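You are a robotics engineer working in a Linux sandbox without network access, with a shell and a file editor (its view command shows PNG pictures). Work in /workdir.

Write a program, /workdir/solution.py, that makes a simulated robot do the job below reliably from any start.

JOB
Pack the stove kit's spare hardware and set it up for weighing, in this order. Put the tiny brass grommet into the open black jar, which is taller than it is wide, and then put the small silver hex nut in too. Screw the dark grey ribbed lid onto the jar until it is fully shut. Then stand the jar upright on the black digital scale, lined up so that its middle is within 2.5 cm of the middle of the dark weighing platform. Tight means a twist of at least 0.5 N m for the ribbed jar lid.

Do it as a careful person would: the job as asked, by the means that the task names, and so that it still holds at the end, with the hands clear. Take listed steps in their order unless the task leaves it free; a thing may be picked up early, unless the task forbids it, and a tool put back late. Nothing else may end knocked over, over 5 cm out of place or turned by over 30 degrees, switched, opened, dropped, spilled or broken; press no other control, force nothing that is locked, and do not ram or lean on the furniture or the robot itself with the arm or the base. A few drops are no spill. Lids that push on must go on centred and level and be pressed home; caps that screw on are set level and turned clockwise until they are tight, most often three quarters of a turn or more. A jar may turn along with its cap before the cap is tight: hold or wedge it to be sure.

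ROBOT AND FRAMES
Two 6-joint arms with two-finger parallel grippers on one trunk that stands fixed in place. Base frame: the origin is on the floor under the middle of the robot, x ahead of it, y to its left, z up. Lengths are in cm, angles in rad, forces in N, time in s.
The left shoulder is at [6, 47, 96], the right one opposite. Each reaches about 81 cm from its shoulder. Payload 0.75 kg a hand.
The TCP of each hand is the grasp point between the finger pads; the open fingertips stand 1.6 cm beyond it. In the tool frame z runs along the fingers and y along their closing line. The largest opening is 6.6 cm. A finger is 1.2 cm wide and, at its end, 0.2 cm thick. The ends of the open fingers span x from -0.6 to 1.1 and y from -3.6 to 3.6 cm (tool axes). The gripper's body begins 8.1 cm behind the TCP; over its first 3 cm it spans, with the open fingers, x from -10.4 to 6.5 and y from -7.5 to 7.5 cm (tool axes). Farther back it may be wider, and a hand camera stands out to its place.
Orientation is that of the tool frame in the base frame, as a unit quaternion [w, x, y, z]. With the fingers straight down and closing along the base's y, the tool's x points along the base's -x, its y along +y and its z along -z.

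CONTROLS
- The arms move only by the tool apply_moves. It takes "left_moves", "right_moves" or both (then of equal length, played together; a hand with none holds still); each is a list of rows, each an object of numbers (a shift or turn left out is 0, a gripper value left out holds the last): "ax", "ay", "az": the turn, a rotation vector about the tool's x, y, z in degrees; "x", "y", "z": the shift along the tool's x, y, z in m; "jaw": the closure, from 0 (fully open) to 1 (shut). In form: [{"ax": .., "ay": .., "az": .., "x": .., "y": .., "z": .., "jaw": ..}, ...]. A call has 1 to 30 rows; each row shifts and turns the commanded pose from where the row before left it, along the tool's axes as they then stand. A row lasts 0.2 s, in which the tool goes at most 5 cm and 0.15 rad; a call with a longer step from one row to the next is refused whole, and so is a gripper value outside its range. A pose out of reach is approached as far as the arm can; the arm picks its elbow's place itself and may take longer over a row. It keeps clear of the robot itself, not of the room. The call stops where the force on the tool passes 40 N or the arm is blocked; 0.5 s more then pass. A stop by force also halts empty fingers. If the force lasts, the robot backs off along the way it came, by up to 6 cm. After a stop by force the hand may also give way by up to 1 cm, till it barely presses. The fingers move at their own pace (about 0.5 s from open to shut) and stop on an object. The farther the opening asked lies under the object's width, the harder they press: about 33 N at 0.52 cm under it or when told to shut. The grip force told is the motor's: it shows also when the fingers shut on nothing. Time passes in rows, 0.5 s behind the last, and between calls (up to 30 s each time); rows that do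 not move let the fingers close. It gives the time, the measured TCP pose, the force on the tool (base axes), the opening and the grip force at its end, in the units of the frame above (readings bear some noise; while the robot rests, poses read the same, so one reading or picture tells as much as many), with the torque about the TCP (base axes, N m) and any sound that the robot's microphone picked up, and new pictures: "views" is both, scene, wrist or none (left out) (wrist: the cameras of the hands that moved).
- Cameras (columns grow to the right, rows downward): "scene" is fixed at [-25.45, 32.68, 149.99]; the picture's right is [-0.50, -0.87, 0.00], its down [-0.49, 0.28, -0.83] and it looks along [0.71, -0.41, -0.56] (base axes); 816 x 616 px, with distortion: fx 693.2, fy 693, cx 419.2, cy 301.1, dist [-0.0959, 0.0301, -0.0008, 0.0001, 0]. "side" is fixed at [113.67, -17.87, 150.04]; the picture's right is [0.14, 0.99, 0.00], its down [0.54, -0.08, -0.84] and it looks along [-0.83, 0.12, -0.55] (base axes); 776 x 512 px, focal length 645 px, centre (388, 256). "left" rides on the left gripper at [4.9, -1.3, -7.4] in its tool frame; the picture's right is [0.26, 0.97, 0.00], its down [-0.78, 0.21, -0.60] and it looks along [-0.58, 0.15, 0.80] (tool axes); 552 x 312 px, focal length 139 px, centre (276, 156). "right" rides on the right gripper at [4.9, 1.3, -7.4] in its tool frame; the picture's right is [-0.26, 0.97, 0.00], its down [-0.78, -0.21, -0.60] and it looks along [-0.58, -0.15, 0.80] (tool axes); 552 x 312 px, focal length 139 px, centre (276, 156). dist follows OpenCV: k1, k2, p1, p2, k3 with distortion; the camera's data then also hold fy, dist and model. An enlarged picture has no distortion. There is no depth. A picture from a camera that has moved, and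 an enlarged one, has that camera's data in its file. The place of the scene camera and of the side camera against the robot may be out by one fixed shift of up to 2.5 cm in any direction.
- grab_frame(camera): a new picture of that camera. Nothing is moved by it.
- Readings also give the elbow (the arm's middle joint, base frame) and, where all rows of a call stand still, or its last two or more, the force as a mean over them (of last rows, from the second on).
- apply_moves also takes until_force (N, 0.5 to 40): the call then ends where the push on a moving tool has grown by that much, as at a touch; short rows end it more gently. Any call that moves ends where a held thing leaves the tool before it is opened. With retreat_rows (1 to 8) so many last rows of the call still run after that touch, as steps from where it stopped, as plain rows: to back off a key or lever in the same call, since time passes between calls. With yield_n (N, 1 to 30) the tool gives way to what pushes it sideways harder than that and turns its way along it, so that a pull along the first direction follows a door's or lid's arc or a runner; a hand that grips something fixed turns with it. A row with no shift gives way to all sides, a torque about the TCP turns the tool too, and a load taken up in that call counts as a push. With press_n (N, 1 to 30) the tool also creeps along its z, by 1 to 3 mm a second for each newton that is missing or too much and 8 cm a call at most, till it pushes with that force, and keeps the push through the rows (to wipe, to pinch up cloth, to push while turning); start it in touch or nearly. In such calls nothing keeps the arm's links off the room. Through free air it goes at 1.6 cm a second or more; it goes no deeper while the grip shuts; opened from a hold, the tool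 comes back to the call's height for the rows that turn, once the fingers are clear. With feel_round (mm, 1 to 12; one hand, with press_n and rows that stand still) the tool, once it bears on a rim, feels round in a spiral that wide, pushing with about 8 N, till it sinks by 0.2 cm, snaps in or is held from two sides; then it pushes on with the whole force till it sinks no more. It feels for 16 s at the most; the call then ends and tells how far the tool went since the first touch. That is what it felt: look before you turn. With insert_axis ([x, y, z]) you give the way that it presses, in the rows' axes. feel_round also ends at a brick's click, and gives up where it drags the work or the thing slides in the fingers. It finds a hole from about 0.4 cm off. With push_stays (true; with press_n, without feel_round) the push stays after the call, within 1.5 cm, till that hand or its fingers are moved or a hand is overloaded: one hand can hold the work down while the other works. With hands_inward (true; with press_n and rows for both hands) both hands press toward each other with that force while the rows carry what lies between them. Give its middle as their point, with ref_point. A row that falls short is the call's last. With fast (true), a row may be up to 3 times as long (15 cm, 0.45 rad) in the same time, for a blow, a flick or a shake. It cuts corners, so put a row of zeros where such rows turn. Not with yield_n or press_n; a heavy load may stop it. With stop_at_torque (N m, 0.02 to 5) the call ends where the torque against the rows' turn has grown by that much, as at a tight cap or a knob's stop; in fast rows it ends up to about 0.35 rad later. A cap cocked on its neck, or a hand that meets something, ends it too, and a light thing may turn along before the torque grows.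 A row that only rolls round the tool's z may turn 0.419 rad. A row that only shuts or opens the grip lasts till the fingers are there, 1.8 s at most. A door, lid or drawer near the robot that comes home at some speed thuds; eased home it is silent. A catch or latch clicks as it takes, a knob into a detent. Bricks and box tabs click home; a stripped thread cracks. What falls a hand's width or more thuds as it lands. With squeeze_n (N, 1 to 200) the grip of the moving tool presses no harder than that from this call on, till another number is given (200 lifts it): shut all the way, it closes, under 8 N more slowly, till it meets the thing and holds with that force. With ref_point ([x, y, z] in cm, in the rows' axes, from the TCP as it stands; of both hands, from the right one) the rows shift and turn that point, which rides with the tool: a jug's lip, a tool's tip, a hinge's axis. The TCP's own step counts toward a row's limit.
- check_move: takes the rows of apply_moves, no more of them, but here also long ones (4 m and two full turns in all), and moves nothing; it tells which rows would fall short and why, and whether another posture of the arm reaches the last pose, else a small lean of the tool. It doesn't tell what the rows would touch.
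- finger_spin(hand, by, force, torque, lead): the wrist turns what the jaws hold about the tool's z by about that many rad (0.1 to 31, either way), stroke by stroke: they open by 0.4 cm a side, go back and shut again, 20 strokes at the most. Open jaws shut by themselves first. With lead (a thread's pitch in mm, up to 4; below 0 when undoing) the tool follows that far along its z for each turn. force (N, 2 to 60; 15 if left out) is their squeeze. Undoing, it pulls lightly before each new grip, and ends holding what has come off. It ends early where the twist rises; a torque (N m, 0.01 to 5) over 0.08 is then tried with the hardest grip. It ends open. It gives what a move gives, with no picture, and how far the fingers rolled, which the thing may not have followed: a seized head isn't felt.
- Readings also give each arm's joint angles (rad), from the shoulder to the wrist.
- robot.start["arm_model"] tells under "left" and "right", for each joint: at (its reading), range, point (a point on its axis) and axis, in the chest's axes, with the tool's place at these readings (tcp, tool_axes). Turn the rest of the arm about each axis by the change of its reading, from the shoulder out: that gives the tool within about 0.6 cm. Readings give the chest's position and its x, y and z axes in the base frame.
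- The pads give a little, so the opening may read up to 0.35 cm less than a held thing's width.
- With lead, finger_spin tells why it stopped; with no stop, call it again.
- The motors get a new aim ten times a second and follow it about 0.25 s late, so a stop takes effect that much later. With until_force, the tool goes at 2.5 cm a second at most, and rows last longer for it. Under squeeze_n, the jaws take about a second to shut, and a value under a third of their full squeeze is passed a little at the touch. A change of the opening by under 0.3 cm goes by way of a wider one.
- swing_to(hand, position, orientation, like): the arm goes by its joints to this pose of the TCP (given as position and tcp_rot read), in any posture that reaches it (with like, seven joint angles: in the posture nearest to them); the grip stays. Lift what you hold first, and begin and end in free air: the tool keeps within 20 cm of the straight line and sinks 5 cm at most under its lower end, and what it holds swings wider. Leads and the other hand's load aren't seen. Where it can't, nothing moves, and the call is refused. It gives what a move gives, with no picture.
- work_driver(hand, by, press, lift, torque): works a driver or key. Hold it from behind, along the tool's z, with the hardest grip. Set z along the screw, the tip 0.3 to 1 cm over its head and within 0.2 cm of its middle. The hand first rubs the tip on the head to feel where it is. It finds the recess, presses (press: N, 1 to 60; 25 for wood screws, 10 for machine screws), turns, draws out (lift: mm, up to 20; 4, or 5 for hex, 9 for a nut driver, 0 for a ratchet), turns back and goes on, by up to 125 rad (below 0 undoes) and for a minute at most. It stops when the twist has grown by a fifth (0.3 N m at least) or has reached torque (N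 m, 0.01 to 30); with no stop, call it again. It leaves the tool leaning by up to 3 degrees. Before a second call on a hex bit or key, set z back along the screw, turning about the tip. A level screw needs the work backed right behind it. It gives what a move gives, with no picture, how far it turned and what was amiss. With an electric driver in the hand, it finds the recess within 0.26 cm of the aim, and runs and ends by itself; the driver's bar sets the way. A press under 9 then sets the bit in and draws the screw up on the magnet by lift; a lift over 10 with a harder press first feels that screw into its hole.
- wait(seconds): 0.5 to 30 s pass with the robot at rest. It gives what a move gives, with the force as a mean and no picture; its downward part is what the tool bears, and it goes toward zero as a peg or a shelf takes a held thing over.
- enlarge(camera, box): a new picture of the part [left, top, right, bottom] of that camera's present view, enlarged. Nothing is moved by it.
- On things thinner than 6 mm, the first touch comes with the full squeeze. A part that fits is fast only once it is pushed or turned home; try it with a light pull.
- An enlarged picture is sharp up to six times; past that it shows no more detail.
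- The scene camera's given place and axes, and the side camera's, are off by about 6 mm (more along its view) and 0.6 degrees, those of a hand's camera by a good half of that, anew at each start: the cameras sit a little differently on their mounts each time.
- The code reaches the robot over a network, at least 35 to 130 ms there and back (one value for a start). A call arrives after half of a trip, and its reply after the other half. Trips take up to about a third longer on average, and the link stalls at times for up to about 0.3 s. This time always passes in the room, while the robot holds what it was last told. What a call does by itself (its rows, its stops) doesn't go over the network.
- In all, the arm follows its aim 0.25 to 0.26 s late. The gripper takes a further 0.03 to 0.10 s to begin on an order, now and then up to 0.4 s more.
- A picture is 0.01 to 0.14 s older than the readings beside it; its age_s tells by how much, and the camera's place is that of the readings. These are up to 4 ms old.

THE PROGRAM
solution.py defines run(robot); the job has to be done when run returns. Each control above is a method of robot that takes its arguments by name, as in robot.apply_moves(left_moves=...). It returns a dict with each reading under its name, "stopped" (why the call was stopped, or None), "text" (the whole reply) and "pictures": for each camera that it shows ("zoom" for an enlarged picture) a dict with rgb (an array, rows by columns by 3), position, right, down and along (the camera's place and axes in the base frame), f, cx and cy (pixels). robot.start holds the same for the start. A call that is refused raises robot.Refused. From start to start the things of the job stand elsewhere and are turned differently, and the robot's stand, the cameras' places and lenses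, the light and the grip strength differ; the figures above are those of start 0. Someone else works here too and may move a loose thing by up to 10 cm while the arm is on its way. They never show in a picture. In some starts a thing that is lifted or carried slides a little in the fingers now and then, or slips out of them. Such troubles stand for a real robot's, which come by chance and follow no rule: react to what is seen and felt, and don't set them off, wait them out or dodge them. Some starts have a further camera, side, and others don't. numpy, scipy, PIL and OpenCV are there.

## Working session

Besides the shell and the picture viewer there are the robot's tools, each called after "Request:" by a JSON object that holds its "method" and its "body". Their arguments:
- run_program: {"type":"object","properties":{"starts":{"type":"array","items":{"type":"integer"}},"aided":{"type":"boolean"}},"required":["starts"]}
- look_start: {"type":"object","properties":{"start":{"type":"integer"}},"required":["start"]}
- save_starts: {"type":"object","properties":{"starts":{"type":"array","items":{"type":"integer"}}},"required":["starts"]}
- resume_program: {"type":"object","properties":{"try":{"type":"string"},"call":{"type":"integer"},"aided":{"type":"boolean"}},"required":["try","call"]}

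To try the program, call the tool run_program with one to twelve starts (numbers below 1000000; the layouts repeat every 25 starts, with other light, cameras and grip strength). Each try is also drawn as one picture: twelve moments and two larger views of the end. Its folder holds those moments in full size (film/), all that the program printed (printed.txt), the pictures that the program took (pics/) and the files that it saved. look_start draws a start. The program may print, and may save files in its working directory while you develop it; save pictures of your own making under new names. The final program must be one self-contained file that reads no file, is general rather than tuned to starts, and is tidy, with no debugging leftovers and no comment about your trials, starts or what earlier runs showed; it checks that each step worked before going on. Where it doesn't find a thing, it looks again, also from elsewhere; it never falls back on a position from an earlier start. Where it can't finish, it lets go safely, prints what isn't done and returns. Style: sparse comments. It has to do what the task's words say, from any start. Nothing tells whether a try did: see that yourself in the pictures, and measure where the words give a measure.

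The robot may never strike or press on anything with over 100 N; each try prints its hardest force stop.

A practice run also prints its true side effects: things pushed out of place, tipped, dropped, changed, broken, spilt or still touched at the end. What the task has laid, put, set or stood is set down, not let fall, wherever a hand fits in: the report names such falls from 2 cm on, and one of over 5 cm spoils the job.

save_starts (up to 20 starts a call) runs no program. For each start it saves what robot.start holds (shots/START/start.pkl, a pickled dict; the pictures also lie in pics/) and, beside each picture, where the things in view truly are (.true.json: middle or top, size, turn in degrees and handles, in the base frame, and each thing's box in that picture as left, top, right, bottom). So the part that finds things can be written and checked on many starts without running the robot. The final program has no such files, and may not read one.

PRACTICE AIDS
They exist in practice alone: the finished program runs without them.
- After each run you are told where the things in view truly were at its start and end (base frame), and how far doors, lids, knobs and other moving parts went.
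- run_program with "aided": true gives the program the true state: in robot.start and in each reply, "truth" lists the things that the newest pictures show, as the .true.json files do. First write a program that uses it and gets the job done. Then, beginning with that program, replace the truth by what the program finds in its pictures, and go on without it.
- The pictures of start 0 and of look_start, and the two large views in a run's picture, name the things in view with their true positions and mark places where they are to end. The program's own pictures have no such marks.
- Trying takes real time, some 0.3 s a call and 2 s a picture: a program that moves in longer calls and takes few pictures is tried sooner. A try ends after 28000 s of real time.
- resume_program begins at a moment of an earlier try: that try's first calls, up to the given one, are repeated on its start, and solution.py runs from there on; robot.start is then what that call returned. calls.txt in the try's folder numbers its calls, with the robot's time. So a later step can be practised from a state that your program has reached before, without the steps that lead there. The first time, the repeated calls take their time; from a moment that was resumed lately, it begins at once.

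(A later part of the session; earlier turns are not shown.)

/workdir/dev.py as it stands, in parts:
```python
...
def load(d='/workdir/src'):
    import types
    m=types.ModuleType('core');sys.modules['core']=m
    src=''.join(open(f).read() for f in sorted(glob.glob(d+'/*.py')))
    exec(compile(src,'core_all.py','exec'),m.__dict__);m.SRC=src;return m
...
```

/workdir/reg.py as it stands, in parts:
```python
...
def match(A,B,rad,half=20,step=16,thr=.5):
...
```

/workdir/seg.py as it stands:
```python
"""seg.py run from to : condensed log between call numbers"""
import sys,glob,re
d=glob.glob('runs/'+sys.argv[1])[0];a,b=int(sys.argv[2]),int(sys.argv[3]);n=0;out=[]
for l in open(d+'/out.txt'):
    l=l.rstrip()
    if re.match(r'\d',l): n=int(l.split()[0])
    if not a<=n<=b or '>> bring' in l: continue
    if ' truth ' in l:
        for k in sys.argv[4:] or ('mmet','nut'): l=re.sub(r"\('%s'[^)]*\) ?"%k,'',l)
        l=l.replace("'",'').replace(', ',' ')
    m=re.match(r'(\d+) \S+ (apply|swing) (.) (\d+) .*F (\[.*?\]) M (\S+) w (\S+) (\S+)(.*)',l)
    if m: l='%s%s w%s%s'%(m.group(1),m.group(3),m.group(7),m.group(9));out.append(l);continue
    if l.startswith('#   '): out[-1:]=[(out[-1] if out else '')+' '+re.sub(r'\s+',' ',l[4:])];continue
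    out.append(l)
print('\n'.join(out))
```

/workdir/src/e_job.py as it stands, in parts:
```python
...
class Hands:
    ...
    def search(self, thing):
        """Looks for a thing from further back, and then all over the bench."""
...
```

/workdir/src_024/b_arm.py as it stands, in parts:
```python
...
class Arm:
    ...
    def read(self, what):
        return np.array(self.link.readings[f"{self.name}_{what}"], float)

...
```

Request:
{"method": "run_program", "body": {"starts": [240,241,242,243,244,245,246,247,248,249,252,253]}}

```text
start 240: the program ran to its end; ended at 401 s after 255 calls; force stops 0; side effects: none; picture: runs/028_start240/film.png
truly, at the start (base frame, cm): brass grommet middle [27.6, -11.9, 86.4], turned -42.0 degrees; black parts jar middle [41.7, -10.6, 89.8], turned -172.0 degrees; nut middle [25.3, -16.0, 86.4], turned -51.0 degrees; scale platform top [62.2, -16.0, 87.8], turned -90.0 degrees; ribbed jar lid middle [43.0, -27.0, 86.8], turned -90.0 degrees; green long lighter middle [51.9, 51.3, 87.0], turned -86.0 degrees; scale tare button middle [54.2, -20.3, 87.6], slid to -0.0 (shut 0.0, open 0.2); square mesh trivet middle [59.5, 34.5, 86.1], turned -82.0 degrees; grey stopwatch middle [63.5, 55.0, 86.8], turned -102.0 degrees; aluminium pot lid middle [64.5, 45.5, 87.0], turned -90.0 degrees; teaspoon middle [50.5, -45.0, 86.7], turned -87.0 degrees; scale power button middle [54.2, -11.7, 87.6], slid to -0.0 (shut 0.0, open 0.2); enamel mug middle [60.0, -42.0, 90.0], turned -120.0 degrees; black digital scale middle [60.0, -16.0, 86.9], turned -90.0 degrees; small measuring cup middle [69.5, 35.5, 88.0], turned -70.0 degrees; green fuel cap middle [77.5, 43.5, 98.4], turned -75.0 degrees
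truly, at the end (base frame, cm): brass grommet middle [62.5, -15.7, 88.6], turned -99.0 degrees; black parts jar middle [62.2, -16.0, 91.6], turned 174.0 degrees; nut middle [61.5, -16.9, 89.0], turned -97.0 degrees; scale platform top [62.2, -16.0, 87.8], turned -90.0 degrees; teaspoon middle [50.5, -45.0, 86.7], turned -87.0 degrees; scale tare button middle [54.2, -20.3, 87.6], slid to -0.0 (shut 0.0, open 0.2); green long lighter middle [51.9, 51.3, 87.0], turned -86.0 degrees; enamel mug middle [60.0, -42.0, 90.0], turned -120.0 degrees; square mesh trivet middle [59.5, 34.5, 86.1], turned -82.0 degrees; scale power button middle [54.2, -11.7, 87.6], slid to -0.0 (shut 0.0, open 0.2); ribbed jar lid middle [62.2, -16.0, 94.9], turned 9.0 degrees; sponge middle [54.0, -61.5, 87.6]; white bottle cap middle [64.0, -29.5, 86.7], turned -90.0 degrees
truly, parts that move: scale tare button slides from 0 (shut) to 2 (open) mm: -0 at the start, -0 to -0 on the way, -0 at the end; scale power button slides from 0 (shut) to 2 (open) mm: -0 at the start, -0 to -0 on the way, -0 at the end; lighter trigger slides from 0 (shut) to 3 (open) mm: -0 at the start, -0 to -0 on the way, -0 at the end; stopwatch start button slides from 0 (shut) to 2 (open) mm: -0 at the start, -0 to -0 on the way, -0 at the end; thermometer power button slides from 0 (shut) to 2 (open) mm: -0 at the start, -0 to -0 on the way, -0 at the end; thermometer unit button slides from 0 (shut) to 2 (open) mm: -0 at the start, -0 to -0 on the way, -0 at the end; kit bin lid turns from 0 (shut) to 110 (open) degrees: -0 at the start, -0 to -0 on the way, -0 at the end
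The job is done.

start 241: the program ran to its end; ended at 414 s after 277 calls; force stops 0; side effects: none; picture: runs/028_start241/film.png
truly, at the start (base frame, cm): brass grommet middle [33.1, 19.3, 86.4], turned -96.0 degrees; black parts jar middle [42.8, 13.2, 89.8], turned 89.0 degrees; nut middle [31.4, 0.8, 86.4], turned -38.0 degrees; scale platform top [62.2, 14.0, 87.8], turned -90.0 degrees; ribbed jar lid middle [43.0, 3.0, 86.8], turned -90.0 degrees; shallow black cup middle [52.8, 31.6, 87.1], turned -90.0 degrees; scale power button middle [54.2, 18.3, 87.6], slid to -0.0 (shut 0.0, open 0.2); teaspoon middle [50.5, -15.0, 86.7], turned -87.0 degrees; aluminium pot middle [61.1, 31.3, 89.1], turned -90.0 degrees; scale tare button middle [54.2, 9.7, 87.6], slid to -0.0 (shut 0.0, open 0.2); aluminium heat sheet middle [59.4, 37.9, 86.1], turned -90.0 degrees; enamel mug middle [60.0, -12.0, 90.0], turned -120.0 degrees; black digital scale middle [60.0, 14.0, 86.9], turned -90.0 degrees; sponge middle [54.0, -31.5, 87.6]; small mesh pot stand middle [63.9, 41.8, 88.0], turned -62.0 degrees; white bottle cap middle [64.0, 0.5, 86.7], turned -90.0 degrees
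truly, at the end (base frame, cm): brass grommet middle [60.7, 13.1, 88.7], turned -54.0 degrees; black parts jar middle [62.2, 13.9, 91.6], turned 87.0 degrees; nut middle [62.2, 13.8, 88.6], turned -22.0 degrees; scale platform top [62.2, 14.0, 87.8], turned -90.0 degrees; shallow black cup middle [52.8, 31.6, 87.1], turned -90.0 degrees; sponge middle [54.0, -31.5, 87.6]; teaspoon middle [50.5, -15.0, 86.7], turned -87.0 degrees; scale power button middle [54.2, 18.3, 87.6], slid to -0.0 (shut 0.0, open 0.2); aluminium heat sheet middle [59.4, 37.9, 86.1], turned -90.0 degrees; aluminium pot middle [61.1, 31.3, 89.1], turned -90.0 degrees; small mesh pot stand middle [63.9, 41.8, 88.0], turned -62.0 degrees; scale tare button middle [54.2, 9.7, 87.6], slid to -0.0 (shut 0.0, open 0.2); ribbed jar lid middle [62.2, 13.9, 94.9], turned 14.0 degrees
truly, parts that move: scale power button slides from 0 (shut) to 2 (open) mm: -0 at the start, -0 to -0 on the way, -0 at the end; scale tare button slides from 0 (shut) to 2 (open) mm: -0 at the start, -0 to -0 on the way, -0 at the end; thermometer power button slides from 0 (shut) to 2 (open) mm: -0 at the start, -0 to -0 on the way, -0 at the end; thermometer unit button slides from 0 (shut) to 2 (open) mm: -0 at the start, -0 to -0 on the way, -0 at the end; kit bin lid turns from 0 (shut) to 110 (open) degrees: -0 at the start, -0 to -0 on the way, -0 at the end
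The job is done.

start 242: the program ran to its end; ended at 413 s after 275 calls; force stops 0; side effects: none; picture: runs/028_start242/film.png
truly, at the start (base frame, cm): brass grommet middle [42.7, 29.1, 86.4], turned 143.0 degrees; black parts jar middle [35.5, 18.9, 89.8], turned -72.0 degrees; nut middle [28.8, 15.0, 86.4], turned 141.0 degrees; scale platform top [67.2, 19.0, 87.8], turned -90.0 degrees; shallow black cup middle [57.8, 36.6, 87.1], turned -90.0 degrees; aluminium heat sheet middle [64.4, 43.0, 86.1], turned -90.0 degrees; aluminium pot middle [66.1, 36.3, 89.1], turned -90.0 degrees; small mesh pot stand middle [68.9, 46.8, 88.0], turned -62.0 degrees; scale power button middle [59.2, 23.3, 87.6], slid to -0.0 (shut 0.0, open 0.2); square mesh trivet middle [64.5, 69.5, 86.1], turned -82.0 degrees
truly, at the end (base frame, cm): brass grommet middle [66.4, 19.3, 88.6], turned 150.0 degrees; black parts jar middle [66.3, 19.1, 91.6], turned -49.0 degrees; nut middle [67.9, 19.0, 88.6], turned 84.0 degrees; scale platform top [67.2, 19.0, 87.8], turned -90.0 degrees; shallow black cup middle [57.8, 36.6, 87.1], turned -90.0 degrees; sponge middle [59.0, -26.5, 87.6]; scale power button middle [59.2, 23.3, 87.6], slid to -0.0 (shut 0.0, open 0.2)
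truly, parts that move: scale power button slides from 0 (shut) to 2 (open) mm: -0 at the start, -0 to -0 on the way, -0 at the end; scale tare button slides from 0 (shut) to 2 (open) mm: -0 at the start, -0 to -0 on the way, -0 at the end; thermometer power button slides from 0 (shut) to 2 (open) mm: -0 at the start, -0 to -0 on the way, -0 at the end; thermometer unit button slides from 0 (shut) to 2 (open) mm: -0 at the start, -0 to -0 on the way, -0 at the end; kit bin lid turns from 0 (shut) to 110 (open) degrees: -0 at the start, -0 to -0 on the way, -0 at the end
The job is done.

start 243: the program ran to its end; ended at 386 s after 249 calls; force stops 0; side effects: none; picture: runs/028_start243/film.png
truly, at the start (base frame, cm): brass grommet middle [38.3, 39.8, 86.4], turned -1.0 degrees; black parts jar middle [32.6, 18.6, 89.8], turned -20.0 degrees; nut middle [38.5, 14.4, 86.4], turned -93.0 degrees; scale platform top [62.2, 14.0, 87.8], turned -90.0 degrees; shallow black cup middle [52.8, 31.6, 87.1], turned -90.0 degrees; aluminium heat sheet middle [59.4, 38.0, 86.1], turned -90.0 degrees; small mesh pot stand middle [63.9, 41.8, 88.0], turned -62.0 degrees; aluminium pot middle [61.1, 31.3, 89.1], turned -90.0 degrees; square mesh trivet middle [59.5, 64.5, 86.1], turned -82.0 degrees; scale power button middle [54.2, 18.3, 87.6], slid to -0.0 (shut 0.0, open 0.2); sponge middle [54.0, -31.5, 87.6]; flat brown burner middle [71.5, 48.5, 86.7], turned -30.0 degrees; thermometer probe middle [75.6, 27.2, 98.1], turned -90.0 degrees; small measuring cup middle [69.5, 65.5, 88.0], turned -70.0 degrees; silver snuffer cap middle [74.9, 42.1, 86.9], turned -90.0 degrees; clear water bottle middle [75.2, 27.9, 95.8], turned -90.0 degrees
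truly, at the end (base frame, cm): brass grommet middle [61.2, 14.3, 88.6], turned -17.0 degrees; black parts jar middle [61.9, 14.2, 91.6], turned -3.0 degrees; nut middle [62.2, 14.0, 89.0], turned 15.0 degrees; scale platform top [62.2, 14.0, 87.8], turned -90.0 degrees; shallow black cup middle [52.8, 31.6, 87.1], turned -90.0 degrees; sponge middle [54.0, -31.5, 87.6]; teaspoon middle [50.5, -15.0, 86.7], turned -87.0 degrees; scale power button middle [54.2, 18.3, 87.6], slid to -0.0 (shut 0.0, open 0.2); aluminium heat sheet middle [59.4, 38.0, 86.1], turned -90.0 degrees; aluminium pot middle [61.1, 31.3, 89.1], turned -90.0 degrees; small mesh pot stand middle [63.9, 41.8, 88.0], turned -62.0 degrees
truly, parts that move: scale power button slides from 0 (shut) to 2 (open) mm: -0 at the start, -0 to -0 on the way, -0 at the end; scale tare button slides from 0 (shut) to 2 (open) mm: -0 at the start, -0 to -0 on the way, -0 at the end; thermometer power button slides from 0 (shut) to 2 (open) mm: -0 at the start, -0 to -0 on the way, -0 at the end; thermometer unit button slides from 0 (shut) to 2 (open) mm: -0 at the start, -0 to -0 on the way, -0 at the end; kit bin lid turns from 0 (shut) to 110 (open) degrees: -0 at the start, -0 to -0 on the way, -0 at the end
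The job is done.

start 244: the program ran to its end; ended at 396 s after 247 calls; force stops 0; side effects: none; picture: runs/028_start244/film.png
truly, at the start (base frame, cm): brass grommet middle [31.0, 31.8, 86.4], turned 22.0 degrees; black parts jar middle [28.6, 20.5, 89.8], turned -40.0 degrees; nut middle [22.5, 11.1, 86.4], turned 154.0 degrees; scale platform top [62.2, 19.0, 87.8], turned -90.0 degrees; shallow black cup middle [52.8, 36.6, 87.1], turned -90.0 degrees; scale power button middle [54.2, 23.3, 87.6], slid to -0.0 (shut 0.0, open 0.2); aluminium heat sheet middle [59.4, 43.0, 86.1], turned -90.0 degrees; sponge middle [54.0, -26.5, 87.6]; aluminium pot middle [61.1, 36.3, 89.1], turned -90.0 degrees; ribbed jar lid middle [43.0, 8.0, 86.8], turned -90.0 degrees; scale tare button middle [54.2, 14.7, 87.6], slid to -0.0 (shut 0.0, open 0.2)
truly, at the end (base frame, cm): brass grommet middle [60.6, 19.1, 88.6], turned 34.0 degrees; black parts jar middle [62.1, 19.0, 91.6], turned -17.0 degrees; nut middle [62.2, 19.2, 88.6], turned 41.0 degrees; scale platform top [62.2, 19.0, 87.8], turned -90.0 degrees; shallow black cup middle [52.8, 36.6, 87.1], turned -90.0 degrees; sponge middle [54.0, -26.5, 87.6]; scale power button middle [54.2, 23.3, 87.6], slid to -0.0 (shut 0.0, open 0.2); aluminium pot middle [61.1, 36.3, 89.1], turned -90.0 degrees; aluminium heat sheet middle [59.4, 43.0, 86.1], turned -90.0 degrees; scale tare button middle [54.2, 14.7, 87.6], slid to -0.0 (shut 0.0, open 0.2); teaspoon middle [50.5, -10.0, 86.7], turned -87.0 degrees; ribbed jar lid middle [62.1, 19.0, 94.9], turned 29.0 degrees; black digital scale middle [60.0, 19.0, 86.9], turned -90.0 degrees
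truly, parts that move: scale power button slides from 0 (shut) to 2 (open) mm: -0 at the start, -0 to -0 on the way, -0 at the end; scale tare button slides from 0 (shut) to 2 (open) mm: -0 at the start, -0 to -0 on the way, -0 at the end; thermometer power button slides from 0 (shut) to 2 (open) mm: -0 at the start, -0 to -0 on the way, -0 at the end; thermometer unit button slides from 0 (shut) to 2 (open) mm: -0 at the start, -0 to -0 on the way, -0 at the end; kit bin lid turns from 0 (shut) to 110 (open) degrees: -0 at the start, -0 to -0 on the way, -0 at the end
The job is done.

start 245: the program ran to its end; ended at 438 s after 279 calls; force stops 0; side effects: none; picture: runs/028_start245/film.png
truly, at the start (base frame, cm): brass grommet middle [45.3, 26.1, 86.4], turned 170.0 degrees; black parts jar middle [44.7, 7.5, 89.8], turned -148.0 degrees; nut middle [33.7, -1.9, 86.4], turned -142.0 degrees; scale platform top [62.2, 9.0, 87.8], turned -90.0 degrees; ribbed jar lid middle [43.0, -2.0, 86.8], turned -90.0 degrees; shallow black cup middle [52.8, 26.6, 87.1], turned -90.0 degrees; scale power button middle [54.2, 13.3, 87.6], slid to -0.0 (shut 0.0, open 0.2); scale tare button middle [54.2, 4.7, 87.6], slid to -0.0 (shut 0.0, open 0.2); teaspoon middle [50.5, -20.0, 86.7], turned -87.0 degrees; aluminium pot middle [61.1, 26.3, 89.1], turned -90.0 degrees; black digital scale middle [60.0, 9.0, 86.9], turned -90.0 degrees; aluminium heat sheet middle [59.4, 32.9, 86.1], turned -90.0 degrees; enamel mug middle [60.0, -17.0, 90.0], turned -120.0 degrees; white bottle cap middle [64.0, -4.5, 86.7], turned -90.0 degrees
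truly, at the end (base frame, cm): brass grommet middle [61.8, 10.1, 88.6], turned 163.0 degrees; black parts jar middle [62.1, 9.6, 91.6], turned -136.0 degrees; nut middle [63.1, 8.5, 88.6], turned -135.0 degrees; scale platform top [62.2, 9.0, 87.8], turned -90.0 degrees; sponge middle [54.0, -36.5, 87.6]; shallow black cup middle [52.8, 26.6, 87.1], turned -90.0 degrees; teaspoon middle [50.5, -20.0, 86.7], turned -87.0 degrees; aluminium heat sheet middle [59.4, 32.9, 86.1], turned -90.0 degrees; aluminium pot middle [61.1, 26.3, 89.1], turned -90.0 degrees; scale power button middle [54.2, 13.3, 87.6], slid to -0.0 (shut 0.0, open 0.2); small mesh pot stand middle [63.9, 36.8, 88.0], turned -62.0 degrees; enamel mug middle [60.0, -17.0, 90.0], turned -120.0 degrees
truly, parts that move: scale power button slides from 0 (shut) to 2 (open) mm: -0 at the start, -0 to -0 on the way, -0 at the end; scale tare button slides from 0 (shut) to 2 (open) mm: -0 at the start, -0 to -0 on the way, -0 at the end; thermometer power button slides from 0 (shut) to 2 (open) mm: -0 at the start, -0 to -0 on the way, -0 at the end; thermometer unit button slides from 0 (shut) to 2 (open) mm: -0 at the start, -0 to -0 on the way, -0 at the end; kit bin lid turns from 0 (shut) to 110 (open) degrees: -0 at the start, -0 to -0 on the way, -0 at the end
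The job is done.

start 246: the program ran to its end; ended at 430 s after 274 calls; force stops 0; side effects: none; picture: runs/028_start246/film.png
truly, at the start (base frame, cm): brass grommet middle [31.0, 27.2, 86.4], turned -149.0 degrees; black parts jar middle [43.0, 10.6, 89.8], turned 1.0 degrees; nut middle [27.6, 10.3, 86.4], turned -90.0 degrees; scale platform top [67.2, 14.0, 87.8], turned -90.0 degrees; ribbed jar lid middle [48.0, 3.0, 86.8], turned -90.0 degrees; scale power button middle [59.2, 18.3, 87.6], slid to -0.0 (shut 0.0, open 0.2); shallow black cup middle [57.8, 31.6, 87.1], turned -90.0 degrees; scale tare button middle [59.2, 9.7, 87.6], slid to -0.0 (shut 0.0, open 0.2); sponge middle [59.0, -31.5, 87.6]
truly, at the end (base frame, cm): brass grommet middle [66.9, 12.5, 88.6], turned -145.0 degrees; black parts jar middle [67.3, 14.1, 91.6], turned -1.0 degrees; nut middle [68.1, 14.1, 89.0], turned -64.0 degrees; scale platform top [67.2, 14.0, 87.8], turned -90.0 degrees; shallow black cup middle [57.8, 31.6, 87.1], turned -90.0 degrees; sponge middle [59.0, -31.5, 87.6]; teaspoon middle [55.5, -15.0, 86.7], turned -87.0 degrees; scale power button middle [59.2, 18.3, 87.6], slid to -0.0 (shut 0.0, open 0.2); aluminium heat sheet middle [64.4, 38.0, 86.1], turned -90.0 degrees
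truly, parts that move: scale power button slides from 0 (shut) to 2 (open) mm: -0 at the start, -0 to -0 on the way, -0 at the end; scale tare button slides from 0 (shut) to 2 (open) mm: -0 at the start, -0 to -0 on the way, -0 at the end; thermometer unit button slides from 0 (shut) to 2 (open) mm: -0 at the start, -0 to -0 on the way, -0 at the end; thermometer power button slides from 0 (shut) to 2 (open) mm: -0 at the start, -0 to -0 on the way, -0 at the end; kit bin lid turns from 0 (shut) to 110 (open) degrees: -0 at the start, -0 to -0 on the way, -0 at the end
Trouble: the jar slips in the holding hand.
The job is done.

start 247: the program ran to its end; ended at 395 s after 256 calls; force stops 0; side effects: none; picture: runs/028_start247/film.png
truly, at the start (base frame, cm): brass grommet middle [43.2, 27.0, 86.4], turned 43.0 degrees; black parts jar middle [32.0, 17.9, 89.8], turned 21.0 degrees; nut middle [26.0, 13.6, 86.4], turned -9.0 degrees; scale platform top [62.2, 14.0, 87.8], turned -90.0 degrees; shallow black cup middle [52.8, 31.6, 87.1], turned -90.0 degrees; scale power button middle [54.2, 18.3, 87.6], slid to -0.0 (shut 0.0, open 0.2); ribbed jar lid middle [43.0, 3.0, 86.8], turned -90.0 degrees; aluminium pot middle [61.1, 31.3, 89.1], turned -90.0 degrees; aluminium heat sheet middle [59.4, 38.0, 86.1], turned -90.0 degrees; sponge middle [54.0, -31.5, 87.6]; scale tare button middle [54.2, 9.7, 87.6], slid to -0.0 (shut 0.0, open 0.2); black digital scale middle [60.0, 14.0, 86.9], turned -90.0 degrees; small mesh pot stand middle [63.9, 41.8, 88.0], turned -62.0 degrees
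truly, at the end (base frame, cm): brass grommet middle [60.9, 13.9, 88.6], turned 42.0 degrees; black parts jar middle [61.9, 14.5, 91.6], turned 40.0 degrees; nut middle [62.6, 14.7, 88.6], turned -65.0 degrees; scale platform top [62.2, 14.0, 87.8], turned -90.0 degrees; shallow black cup middle [52.8, 31.6, 87.1], turned -90.0 degrees; sponge middle [54.0, -31.5, 87.6]; teaspoon middle [50.5, -15.0, 86.7], turned -87.0 degrees; scale power button middle [54.2, 18.3, 87.6], slid to -0.0 (shut 0.0, open 0.2); aluminium heat sheet middle [59.4, 38.0, 86.1], turned -90.0 degrees; aluminium pot middle [61.1, 31.3, 89.1], turned -90.0 degrees; small mesh pot stand middle [63.9, 41.8, 88.0], turned -62.0 degrees; ribbed jar lid middle [61.9, 14.5, 94.9], turned 29.0 degrees; scale tare button middle [54.2, 9.7, 87.6], slid to -0.0 (shut 0.0, open 0.2)
truly, parts that move: scale power button slides from 0 (shut) to 2 (open) mm: -0 at the start, -0 to -0 on the way, -0 at the end; scale tare button slides from 0 (shut) to 2 (open) mm: -0 at the start, -0 to -0 on the way, -0 at the end; thermometer power button slides from 0 (shut) to 2 (open) mm: -0 at the start, -0 to -0 on the way, -0 at the end; thermometer unit button slides from 0 (shut) to 2 (open) mm: -0 at the start, -0 to -0 on the way, -0 at the end; kit bin lid turns from 0 (shut) to 110 (open) degrees: -0 at the start, -0 to -0 on the way, -0 at the end
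The job is done.

start 248: the program ran to its end; ended at 414 s after 269 calls; force stops 0; side effects: none; picture: runs/028_start248/film.png
truly, at the start (base frame, cm): brass grommet middle [44.2, 11.1, 86.4], turned 126.0 degrees; black parts jar middle [43.0, 19.0, 89.8], turned -71.0 degrees; nut middle [35.0, 13.5, 86.4], turned 101.0 degrees; scale platform top [62.2, 14.0, 87.8], turned -90.0 degrees; shallow black cup middle [52.8, 31.6, 87.1], turned -90.0 degrees; scale power button middle [54.2, 18.3, 87.6], slid to -0.0 (shut 0.0, open 0.2); aluminium pot middle [61.1, 31.3, 89.1], turned -90.0 degrees; sponge middle [54.0, -31.5, 87.6]; aluminium heat sheet middle [59.4, 38.0, 86.1], turned -90.0 degrees; ribbed jar lid middle [43.0, 3.0, 86.8], turned -90.0 degrees; scale tare button middle [54.2, 9.7, 87.6], slid to -0.0 (shut 0.0, open 0.2); small mesh pot stand middle [63.9, 41.8, 88.0], turned -62.0 degrees; black digital scale middle [60.0, 14.0, 86.9], turned -90.0 degrees
truly, at the end (base frame, cm): brass grommet middle [61.8, 13.9, 88.6], turned -5.0 degrees; black parts jar middle [62.1, 14.1, 91.6], turned -79.0 degrees; nut middle [61.8, 14.0, 89.3], turned 79.0 degrees; scale platform top [62.2, 14.0, 87.8], turned -90.0 degrees; shallow black cup middle [52.8, 31.6, 87.1], turned -90.0 degrees; sponge middle [54.0, -31.5, 87.6]; teaspoon middle [50.5, -15.0, 86.7], turned -87.0 degrees; scale power button middle [54.2, 18.3, 87.6], slid to -0.0 (shut 0.0, open 0.2); aluminium heat sheet middle [59.4, 38.0, 86.1], turned -90.0 degrees; aluminium pot middle [61.1, 31.3, 89.1], turned -90.0 degrees; small mesh pot stand middle [63.9, 41.8, 88.0], turned -62.0 degrees; scale tare button middle [54.2, 9.7, 87.6],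 slid to -0.0 (shut 0.0, open 0.2); ribbed jar lid middle [62.1, 14.1, 94.9], turned 19.0 degrees
truly, parts that move: scale power button slides from 0 (shut) to 2 (open) mm: -0 at the start, -0 to -0 on the way, -0 at the end; scale tare button slides from 0 (shut) to 2 (open) mm: -0 at the start, -0 to -0 on the way, -0 at the end; thermometer power button slides from 0 (shut) to 2 (open) mm: -0 at the start, -0 to -0 on the way, -0 at the end; thermometer unit button slides from 0 (shut) to 2 (open) mm: -0 at the start, -0 to -0 on the way, -0 at the end; kit bin lid turns from 0 (shut) to 110 (open) degrees: -0 at the start, -0 to -0 on the way, -0 at the end
The job is done.

start 249: the program ran to its end; ended at 436 s after 283 calls; force stops 0; side effects: none; picture: runs/028_start249/film.png
truly, at the start (base frame, cm): brass grommet middle [39.7, 32.2, 86.4], turned 102.0 degrees; black parts jar middle [35.0, 20.0, 89.8], turned 26.0 degrees; nut middle [27.6, 18.3, 86.4], turned 143.0 degrees; scale platform top [62.2, 14.0, 87.8], turned -90.0 degrees; shallow black cup middle [52.8, 31.6, 87.1], turned -90.0 degrees; sponge middle [54.0, -31.5, 87.6]; aluminium heat sheet middle [59.4, 38.0, 86.1], turned -90.0 degrees; aluminium pot middle [61.1, 31.3, 89.1], turned -90.0 degrees; scale power button middle [54.2, 18.3, 87.6], slid to -0.0 (shut 0.0, open 0.2); small mesh pot stand middle [63.9, 41.8, 88.0], turned -62.0 degrees
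truly, at the end (base frame, cm): brass grommet middle [62.1, 14.2, 88.6], turned 96.0 degrees; black parts jar middle [62.1, 14.3, 91.6], turned 40.0 degrees; nut middle [63.3, 14.6, 89.0], turned 107.0 degrees; scale platform top [62.2, 14.0, 87.8], turned -90.0 degrees; sponge middle [54.0, -31.5, 87.6]; shallow black cup middle [52.8, 31.6, 87.1], turned -90.0 degrees; teaspoon middle [50.5, -15.0, 86.7], turned -87.0 degrees; scale power button middle [54.2, 18.3, 87.6], slid to -0.0 (shut 0.0, open 0.2); aluminium heat sheet middle [59.4, 38.0, 86.1], turned -90.0 degrees; aluminium pot middle [61.1, 31.3, 89.1], turned -90.0 degrees; small mesh pot stand middle [63.9, 41.8, 88.0], turned -62.0 degrees; ribbed jar lid middle [62.1, 14.3, 94.9], turned 30.0 degrees; scale tare button middle [54.2, 9.7, 87.6], slid to -0.0 (shut 0.0, open 0.2)
truly, parts that move: scale power button slides from 0 (shut) to 2 (open) mm: -0 at the start, -0 to -0 on the way, -0 at the end; scale tare button slides from 0 (shut) to 2 (open) mm: -0 at the start, -0 to -0 on the way, -0 at the end; thermometer power button slides from 0 (shut) to 2 (open) mm: -0 at the start, -0 to -0 on the way, -0 at the end; thermometer unit button slides from 0 (shut) to 2 (open) mm: -0 at the start, -0 to -0 on the way, -0 at the end; kit bin lid turns from 0 (shut) to 110 (open) degrees: -0 at the start, -0 to -0 on the way, -0 at the end
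The job is done.

start 252: the program ran to its end; ended at 450 s after 295 calls; force stops 0; side effects: none; picture: runs/028_start252/film.png
truly, at the start (base frame, cm): brass grommet middle [29.7, 29.5, 86.4], turned 166.0 degrees; black parts jar middle [33.0, 12.0, 89.8], turned -57.0 degrees; nut middle [34.6, 3.8, 86.4], turned -155.0 degrees; scale platform top [62.2, 14.0, 87.8], turned -90.0 degrees; shallow black cup middle [52.8, 31.6, 87.1], turned -90.0 degrees; scale power button middle [54.2, 18.3, 87.6], slid to -0.0 (shut 0.0, open 0.2); ribbed jar lid middle [43.0, 3.0, 86.8], turned -90.0 degrees; scale tare button middle [54.2, 9.7, 87.6], slid to -0.0 (shut 0.0, open 0.2); aluminium pot middle [61.1, 31.3, 89.1], turned -90.0 degrees; aluminium heat sheet middle [59.4, 38.0, 86.1], turned -90.0 degrees; black digital scale middle [60.0, 14.0, 86.9], turned -90.0 degrees; sponge middle [54.0, -31.5, 87.6]; small mesh pot stand middle [63.9, 41.8, 88.0], turned -62.0 degrees; thermometer probe middle [75.6, 27.2, 98.1], turned -90.0 degrees
truly, at the end (base frame, cm): brass grommet middle [62.8, 14.0, 88.6], turned 148.0 degrees; black parts jar middle [62.3, 14.3, 91.6], turned -52.0 degrees; nut middle [61.3, 15.3, 88.6], turned -110.0 degrees; scale platform top [62.2, 14.0, 87.8], turned -90.0 degrees; sponge middle [54.0, -31.5, 87.6]; shallow black cup middle [52.8, 31.6, 87.1], turned -90.0 degrees; teaspoon middle [50.5, -15.0, 86.7], turned -87.0 degrees; scale power button middle [54.2, 18.3, 87.6], slid to -0.0 (shut 0.0, open 0.2); aluminium heat sheet middle [59.4, 38.0, 86.1], turned -90.0 degrees; aluminium pot middle [61.1, 31.3, 89.1], turned -90.0 degrees; scale tare button middle [54.2, 9.7, 87.6],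 slid to -0.0 (shut 0.0, open 0.2); small mesh pot stand middle [63.9, 41.8, 88.0], turned -62.0 degrees; ribbed jar lid middle [62.3, 14.3, 94.9], turned 9.0 degrees
truly, parts that move: scale power button slides from 0 (shut) to 2 (open) mm: -0 at the start, -0 to -0 on the way, -0 at the end; scale tare button slides from 0 (shut) to 2 (open) mm: -0 at the start, -0 to -0 on the way, -0 at the end; thermometer power button slides from 0 (shut) to 2 (open) mm: -0 at the start, -0 to -0 on the way, -0 at the end; thermometer unit button slides from 0 (shut) to 2 (open) mm: -0 at the start, -0 to -0 on the way, -0 at the end; kit bin lid turns from 0 (shut) to 110 (open) degrees: -0 at the start, -0 to -0 on the way, -0 at the end
Trouble: the nut isn't under the hand.
Trouble: the jar slips in the holding hand.
The job is done.

start 253: the program ran to its end; ended at 472 s after 308 calls; force stops 0; side effects: none; picture: runs/028_start253/film.png
truly, at the start (base frame, cm): brass grommet middle [27.4, 13.7, 86.4], turned 102.0 degrees; black parts jar middle [32.3, 1.6, 89.8], turned -88.0 degrees; nut middle [33.5, 8.1, 86.4], turned 148.0 degrees; scale platform top [62.2, 9.0, 87.8], turned -90.0 degrees; ribbed jar lid middle [43.0, -2.0, 86.8], turned -90.0 degrees; scale power button middle [54.2, 13.3, 87.6], slid to -0.0 (shut 0.0, open 0.2); shallow black cup middle [52.8, 26.6, 87.1], turned -90.0 degrees; scale tare button middle [54.2, 4.7, 87.6], slid to -0.0 (shut 0.0, open 0.2); teaspoon middle [50.5, -20.0, 86.7], turned -87.0 degrees; enamel mug middle [60.0, -17.0, 90.0], turned -120.0 degrees; aluminium pot middle [61.1, 26.3, 89.1], turned -90.0 degrees; black digital scale middle [60.0, 9.0, 86.9], turned -90.0 degrees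; aluminium heat sheet middle [59.4, 32.9, 86.1], turned -90.0 degrees; white bottle cap middle [64.0, -4.5, 86.7], turned -90.0 degrees
truly, at the end (base frame, cm): brass grommet middle [61.9, 9.4, 88.6], turned 105.0 degrees; black parts jar middle [62.1, 9.3, 91.6], turned -81.0 degrees; nut middle [63.0, 9.0, 89.0], turned -111.0 degrees; scale platform top [62.2, 9.0, 87.8], turned -90.0 degrees; sponge middle [54.0, -36.5, 87.6]; teaspoon middle [50.5, -20.0, 86.7], turned -87.0 degrees; shallow black cup middle [52.8, 26.6, 87.1], turned -90.0 degrees; aluminium heat sheet middle [59.4, 32.9, 86.1], turned -90.0 degrees; aluminium pot middle [61.1, 26.3, 89.1], turned -90.0 degrees; scale power button middle [54.2, 13.3, 87.6], slid to -0.0 (shut 0.0, open 0.2); enamel mug middle [60.0, -17.0, 90.0], turned -120.0 degrees; small mesh pot stand middle [63.9, 36.8, 88.0], turned -62.0 degrees; steel tea infuser middle [65.0, -28.5, 91.2], turned -90.0 degrees
truly, parts that move: scale power button slides from 0 (shut) to 2 (open) mm: -0 at the start, -0 to -0 on the way, -0 at the end; scale tare button slides from 0 (shut) to 2 (open) mm: -0 at the start, -0 to -0 on the way, -0 at the end; thermometer power button slides from 0 (shut) to 2 (open) mm: -0 at the start, -0 to -0 on the way, -0 at the end; thermometer unit button slides from 0 (shut) to 2 (open) mm: -0 at the start, -0 to -0 on the way, -0 at the end; kit bin lid turns from 0 (shut) to 110 (open) degrees: -0 at the start, -0 to -0 on the way, -0 at the end
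Trouble: the jar slips in the holding hand.
The job is done.
```

```bash
cd /workdir && ls runs/028_start246; head -c 600 runs/028_start246/calls.txt; echo; sed -n '200,204p' runs/028_start246/calls.txt | cut -c1-300; python3 seg.py 027_start228 232 290 mmet nut | grep -v "^[0-9]*[lr] w6\|settled" | cut -c1-130 | (head -8; echo ...; tail -22); grep -E "^27[0-9] |^280 " runs/027_start228/out.txt | cut -c1-130
```

```text
calls.txt
film
film.png
pics
printed.txt
solution.py
1 0.9 s swing_to
2 1.9 s apply_moves
3 2.6 s swing_to
4 3.6 s apply_moves
5 5.8 s apply_moves
6 8.0 s apply_moves
7 8.1 s grab_frame
8 8.2 s enlarge
9 10.4 s apply_moves
10 10.5 s grab_frame
11 12.3 s apply_moves
12 12.4 s grab_frame
13 14.6 s apply_moves
14 14.7 s grab_frame
15 14.8 s enlarge
16 19.2 s apply_moves
17 19.3 s grab_frame
18 22.8 s apply_moves
19 22.9 s grab_frame
20 28.7 s apply_moves
21 28.8 s grab_frame
22 28.9 s enlarge
23 33.5 s apply_moves
24 33.6 s grab_frame
25 33.7 s enlarge
26 38.4 s apply_moves
27 40.6 s apply_moves
28 40.7 s grab_frame
29 40.8 s enlarge
30 42.9 s appl
200 303.0 s apply_moves
201 304.2 s apply_moves
202 308.2 s apply_moves
203 309.9 s apply_moves
204 311.4 s apply_moves
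232r w5.5
# >> lid_is_level left 1.074
234 truth ( jar [34.3 6.6 89.8] -86.0 0) ( lid [34.3 6.6 93.4] -78.0 0)
# trace 235 [ 0.039 -0.028  0.269] 0.632
# trace 235 [ 0.003 -0.021  0.311  0.     0.001] 0.802
# >> turn_lid left 1.074
237l w5.43
238l w5.43 miss [-0.07 0.1 -0.27] 0.009 h 8.667 q5 1.468
...
270 407.7 apply l 5  [35.17, 7.15, 94.47] F [0.5, -0.4, 1.0] M 0.13 w 5.47 29.9
271 409.3 apply l 5  [35.16, 7.15, 94.46] F [7.3, -9.7, 4.5] M 0.12 w 5.47 30.3
272 410.9 apply l 5  [35.16, 7.15, 94.45] F [2.5, -5.1, 1.5] M 0.08 w 5.47 29.5
273 412.5 apply l 5  [35.15, 7.15, 94.43] F [4.3, -6.8, 3.7] M 0.11 w 5.47 29.8
274 414.1 apply l 5  [35.15, 7.15, 94.42] F [6.1, -8.7, 5.5] M 0.13 w 5.47 30.6
275 415.1 apply l 2  [35.17, 7.16, 94.4] F [4.9, -5.0, 2.2] M 0.06 w 6.36 0.1
276 418.9 apply l 16  [35.14, 7.16, 94.51] F [-0.6, 1.5, -2.0] M -0.02 w 6.36 0.0
277 420.1 apply l 2  [35.16, 7.16, 94.49] F [11.2, -15.9, 5.9] M -0.02 w 5.45 30.1
278 421.7 apply l 5  [35.16, 7.13, 94.4] F [2.0, -2.9, 1.2] M 0.07 w 5.45 30.0
279 423.3 apply l 5  [35.16, 7.13, 94.39] F [3.9, -4.8, 1.5] M 0.24 w 5.45 29.6
280 424.9 apply l 5  [35.16, 7.14, 94.39] F [2.0, -5.2, 1.8] M 0.56 w 5.45 29.8
```

View /workdir/runs/028_start246/film.png

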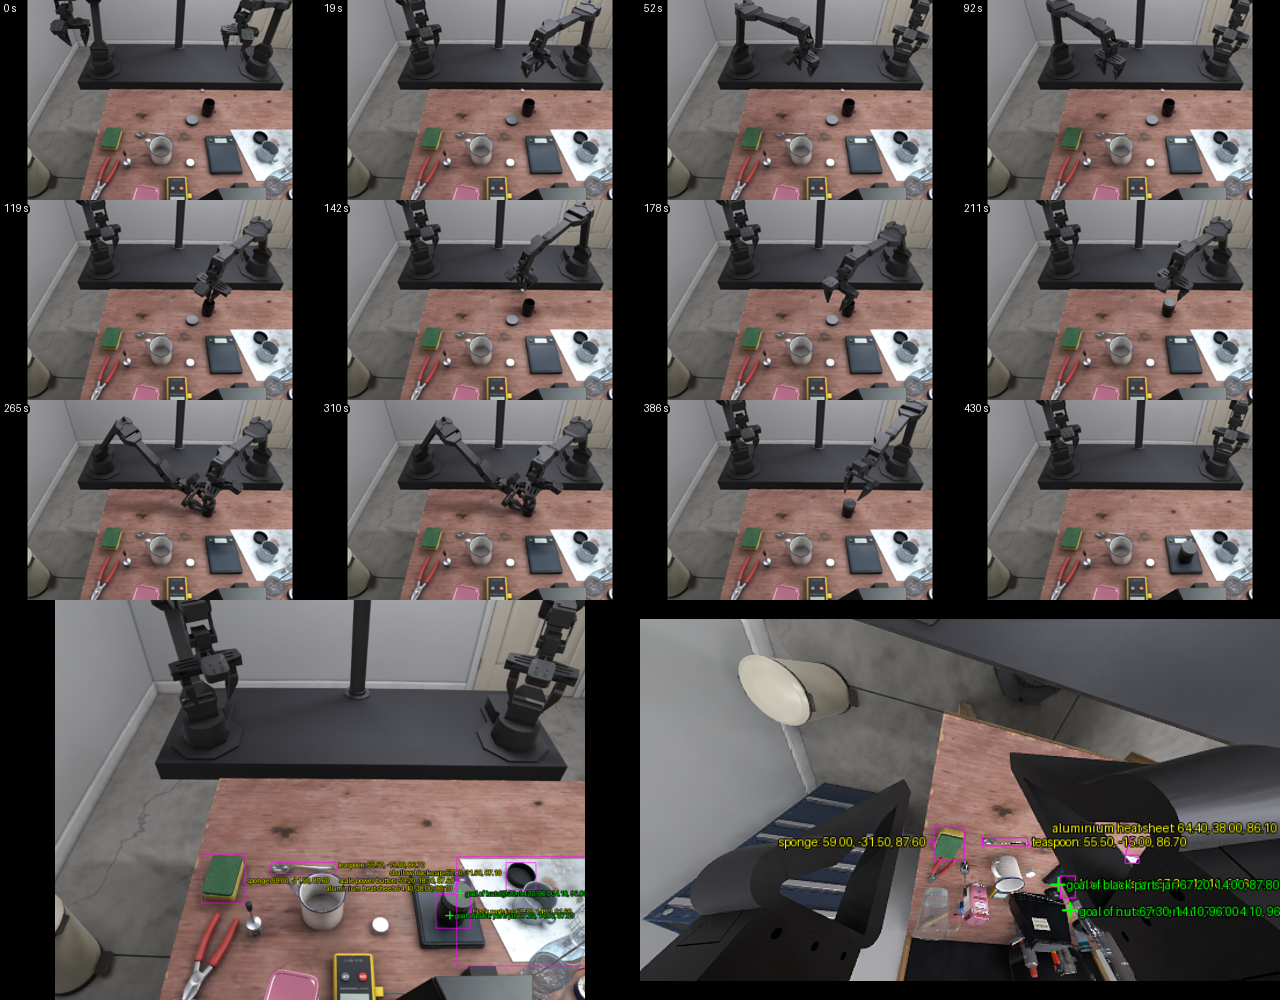

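```bash
cd /workdir && cat > t_slip.py <<'E'
import sys,glob,re,pickle,numpy as np
for d in sorted(sum((glob.glob('runs/'+a) for a in sys.argv[1:]),[])):
    L=open(d+'/out.txt').read().split('\n');log=pickle.load(open(d+'/log.pkl','rb'))[1];on=False;last=None;pend=None
    for l in L:
        if l.startswith('# >> turn_lid'): on=True;seq=[];before=last
        elif l.startswith('# >>') and on: on=False;pend=(before,seq)
        if ' truth ' in l:
            j=re.search(r"\(' jar', (\[.*?\]), (\S+), (\S+)\)",l);k=re.search(r"\(' lid', (\[.*?\]), (\S+), (\S+)\)",l)
            if j and k:
                last=(float(j.group(2)),float(k.group(2)))
                if pend:
                    b,s=pend;pend=None
                    print(d[5:8]+d[14:],'jar turned %4.0f'%((last[0]-b[0]+180)%360-180),'rel %4.0f'%((last[0]-last[1]-b[0]+b[1]+30)%360-30),'hold w',s[-1][1],[x[0] for x in s[-6:]],'holder M',[x[2] for x in s[-3:]])
        m=re.match(r'(\d+) \S+ apply (.) (\d+) .* M (\S+) w (5\.\S+) (\S+)',l)
        if on and m and m.group(3)!='2':
            r=log[int(m.group(1))-1]['r'];o='right' if m.group(2)=='l' else 'left'
            seq.append((float(m.group(4)),r[o+'_gripper_width'],r[o+'_moment'][2]))
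E
python3 t_slip.py '024*' '026*' '027*' | cut -c1-150
```

```text
024200 jar turned    0 rel  260 hold w 5.33 [0.1, 0.12, 0.08, 0.24, 0.54, 0.87] holder M [-0.14, -0.42, -0.69]
024201 jar turned    3 rel  260 hold w 5.39 [0.11, 0.08, 0.08, 0.21, 0.57, 0.9] holder M [-0.17, -0.44, -0.72]
024202 jar turned   -5 rel  258 hold w 5.45 [0.11, 0.12, 0.03, 0.24, 0.5, 0.53] holder M [-0.22, -0.4, -0.55]
024202 jar turned   -6 rel    7 hold w 5.3 [0.64, 0.97] holder M [-0.64, -0.84]
024203 jar turned   -4 rel  258 hold w 5.34 [0.09, 0.1, 0.09, 0.22, 0.56, 0.84] holder M [-0.11, -0.34, -0.58]
024204 jar turned   -1 rel  259 hold w 5.31 [0.07, 0.08, 0.03, 0.22, 0.55, 0.88] holder M [-0.14, -0.41, -0.68]
024205 jar turned   -7 rel  263 hold w 5.41 [0.11, 0.01, 0.21, 0.51, 0.8, 0.88] holder M [-0.43, -0.65, -0.73]
024206 jar turned   -7 rel  262 hold w 5.33 [0.06, 0.09, 0.19, 0.44, 0.68, 0.87] holder M [-0.41, -0.57, -0.76]
024207 jar turned    1 rel  260 hold w 5.5 [0.07, 0.1, 0.08, 0.21, 0.58, 0.87] holder M [-0.14, -0.39, -0.7]
024208 jar turned   -3 rel  258 hold w 5.31 [0.04, 0.09, 0.05, 0.18, 0.48, 0.79] holder M [-0.18, -0.48, -0.65]
024209 jar turned   -1 rel  260 hold w 5.46 [0.07, 0.08, 0.09, 0.17, 0.56, 0.79] holder M [-0.12, -0.41, -0.66]
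024210 jar turned   -5 rel  256 hold w 5.33 [0.07, 0.07, 0.14, 0.26, 0.5, 0.79] holder M [-0.2, -0.37, -0.57]
024211 jar turned   -9 rel  260 hold w 5.32 [0.12, 0.06, 0.19, 0.35, 0.58, 0.9] holder M [-0.27, -0.47, -0.67]
026213 jar turned    0 rel  260 hold w 5.41 [0.02, 0.03, 0.06, 0.18, 0.51, 0.87] holder M [-0.17, -0.42, -0.72]
026215 jar turned    1 rel  261 hold w 5.38 [0.07, 0.08, 0.02, 0.15, 0.48, 0.86] holder M [-0.16, -0.45, -0.72]
026217 jar turned    0 rel  260 hold w 5.35 [0.1, 0.1, 0.12, 0.28, 0.56, 0.86] holder M [-0.16, -0.43, -0.71]
026220 jar turned    0 rel  261 hold w 5.49 [0.11, 0.15, 0.06, 0.24, 0.48, 0.88] holder M [-0.14, -0.43, -0.74]
026222 jar turned    0 rel  261 hold w 5.36 [0.16, 0.06, 0.08, 0.24, 0.52, 0.9] holder M [-0.24, -0.44, -0.76]
026223 jar turned   -1 rel  259 hold w 5.47 [0.15, 0.15, 0.04, 0.21, 0.52, 0.83] holder M [-0.17, -0.52, -0.71]
026224 jar turned    0 rel  260 hold w 5.41 [0.12, 0.09, -0.04, 0.21, 0.5, 0.87] holder M [-0.17, -0.43, -0.7]
026225 jar turned   -2 rel  260 hold w 5.31 [0.05, 0.07, 0.05, 0.25, 0.55, 0.92] holder M [-0.18, -0.49, -0.72]
026226 jar turned    0 rel  261 hold w 5.42 [0.08, 0.11, 0.01, 0.26, 0.57, 0.88] holder M [-0.16, -0.45, -0.78]
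026227 jar turned   -2 rel  257 hold w 5.34 [0.04, 0.08, 0.07, 0.11, 0.43, 0.81] holder M [-0.18, -0.4, -0.6]
027228 jar turned  -14 rel  257 hold w 5.38 [0.13, 0.07, 0.24, 0.56, 0.7, 0.39] holder M [-0.36, -0.5, -0.27]
027228 jar turned   -1 rel    4 hold w 5.33 [0.87] holder M [-0.67]
027229 jar turned   -3 rel  263 hold w 5.33 [0.04, 0.11, 0.11, 0.45, 0.71, 0.93] holder M [-0.32, -0.51, -0.72]
027230 jar turned   -1 rel  259 hold w 5.32 [0.11, 0.06, 0.02, 0.22, 0.55, 0.77] holder M [-0.14, -0.45, -0.68]
027231 jar turned   -6 rel  261 hold w 5.34 [0.13, 0.1, 0.17, 0.39, 0.65, 0.92] holder M [-0.29, -0.54, -0.76]
027232 jar turned  -14 rel  258 hold w 5.37 [0.11, 0.08, 0.15, 0.53, 0.75, 0.36] holder M [-0.44, -0.57, -0.33]
027233 jar turned    0 rel  259 hold w 5.43 [0.1, 0.08, 0.1, 0.15, 0.49, 0.8] holder M [-0.09, -0.43, -0.66]
027234 jar turned    1 rel  263 hold w 5.47 [0.13, 0.06, 0.07, 0.35, 0.72, 0.95] holder M [-0.25, -0.52, -0.76]
027235 jar turned   -9 rel  260 hold w 5.34 [0.07, 0.01, 0.18, 0.31, 0.62, 0.9] holder M [-0.22, -0.49, -0.69]
027236 jar turned  -13 rel  268 hold w 5.35 [0.19, 0.41, 0.55, 0.82, 0.82, 0.99] holder M [-0.62, -0.73, -0.85]
027237 jar turned  -12 rel  263 hold w 5.31 [0.14, 0.3, 0.53, 0.63, 0.78, 0.97] holder M [-0.44, -0.64, -0.78]
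027238 jar turned    0 rel  260 hold w 5.34 [0.12, 0.1, 0.08, 0.2, 0.54, 0.88] holder M [-0.14, -0.4, -0.69]
027239 jar turned   -1 rel  258 hold w 5.5 [0.06, 0.02, 0.03, 0.12, 0.45, 0.79] holder M [-0.15, -0.4, -0.64]
```

```bash
cd /workdir && cat src/*.py | cmp - solution.py && echo same && wc -l solution.py && python -m py_compile solution.py && ls -la --time-style=full-iso solution.py && ls -d */ | head -50; grep -nE "truth|open\(|pickle|np\.load|imread|imwrite|\.save" solution.py; grep -n "#" solution.py
```

```text
same
1405 solution.py
-rw-r--r-- 1 agent agent 65746 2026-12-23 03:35:30.839642514 +0000 solution.py
__pycache__/
pics/
runs/
shots/
src/
src_024/
src_old/
start0/
v/
93:    # Spread of: six joint zeros, sag of shoulder, elbow and wrist, camera shift, camera turn.
619:        # It is carried this high over what it passes, since it may slide down in the fingers.
735:# The fingertips' height over a thing's foot, their opening before the grip, the squeeze and the held width.
790:    # x, y, height over the bench, outward tilt and roll of the left hand; the right one mirrors them.
889:        # A part that has tumbled may lie on its side, where its outline doesn't fit.
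991:            # Small parts are pinched with the fingertips on the bench, but not pressing on it.
1096:    # Heights over the bench of the lid's lower edge as it rests on the thread, and of the turning fingertips.
1098:    # Twists in N m beyond the wrist's friction: the one aimed at, and the one that will do if the jar slips first.
1156:        # A part that has slipped close to the jar may be in it already.
```

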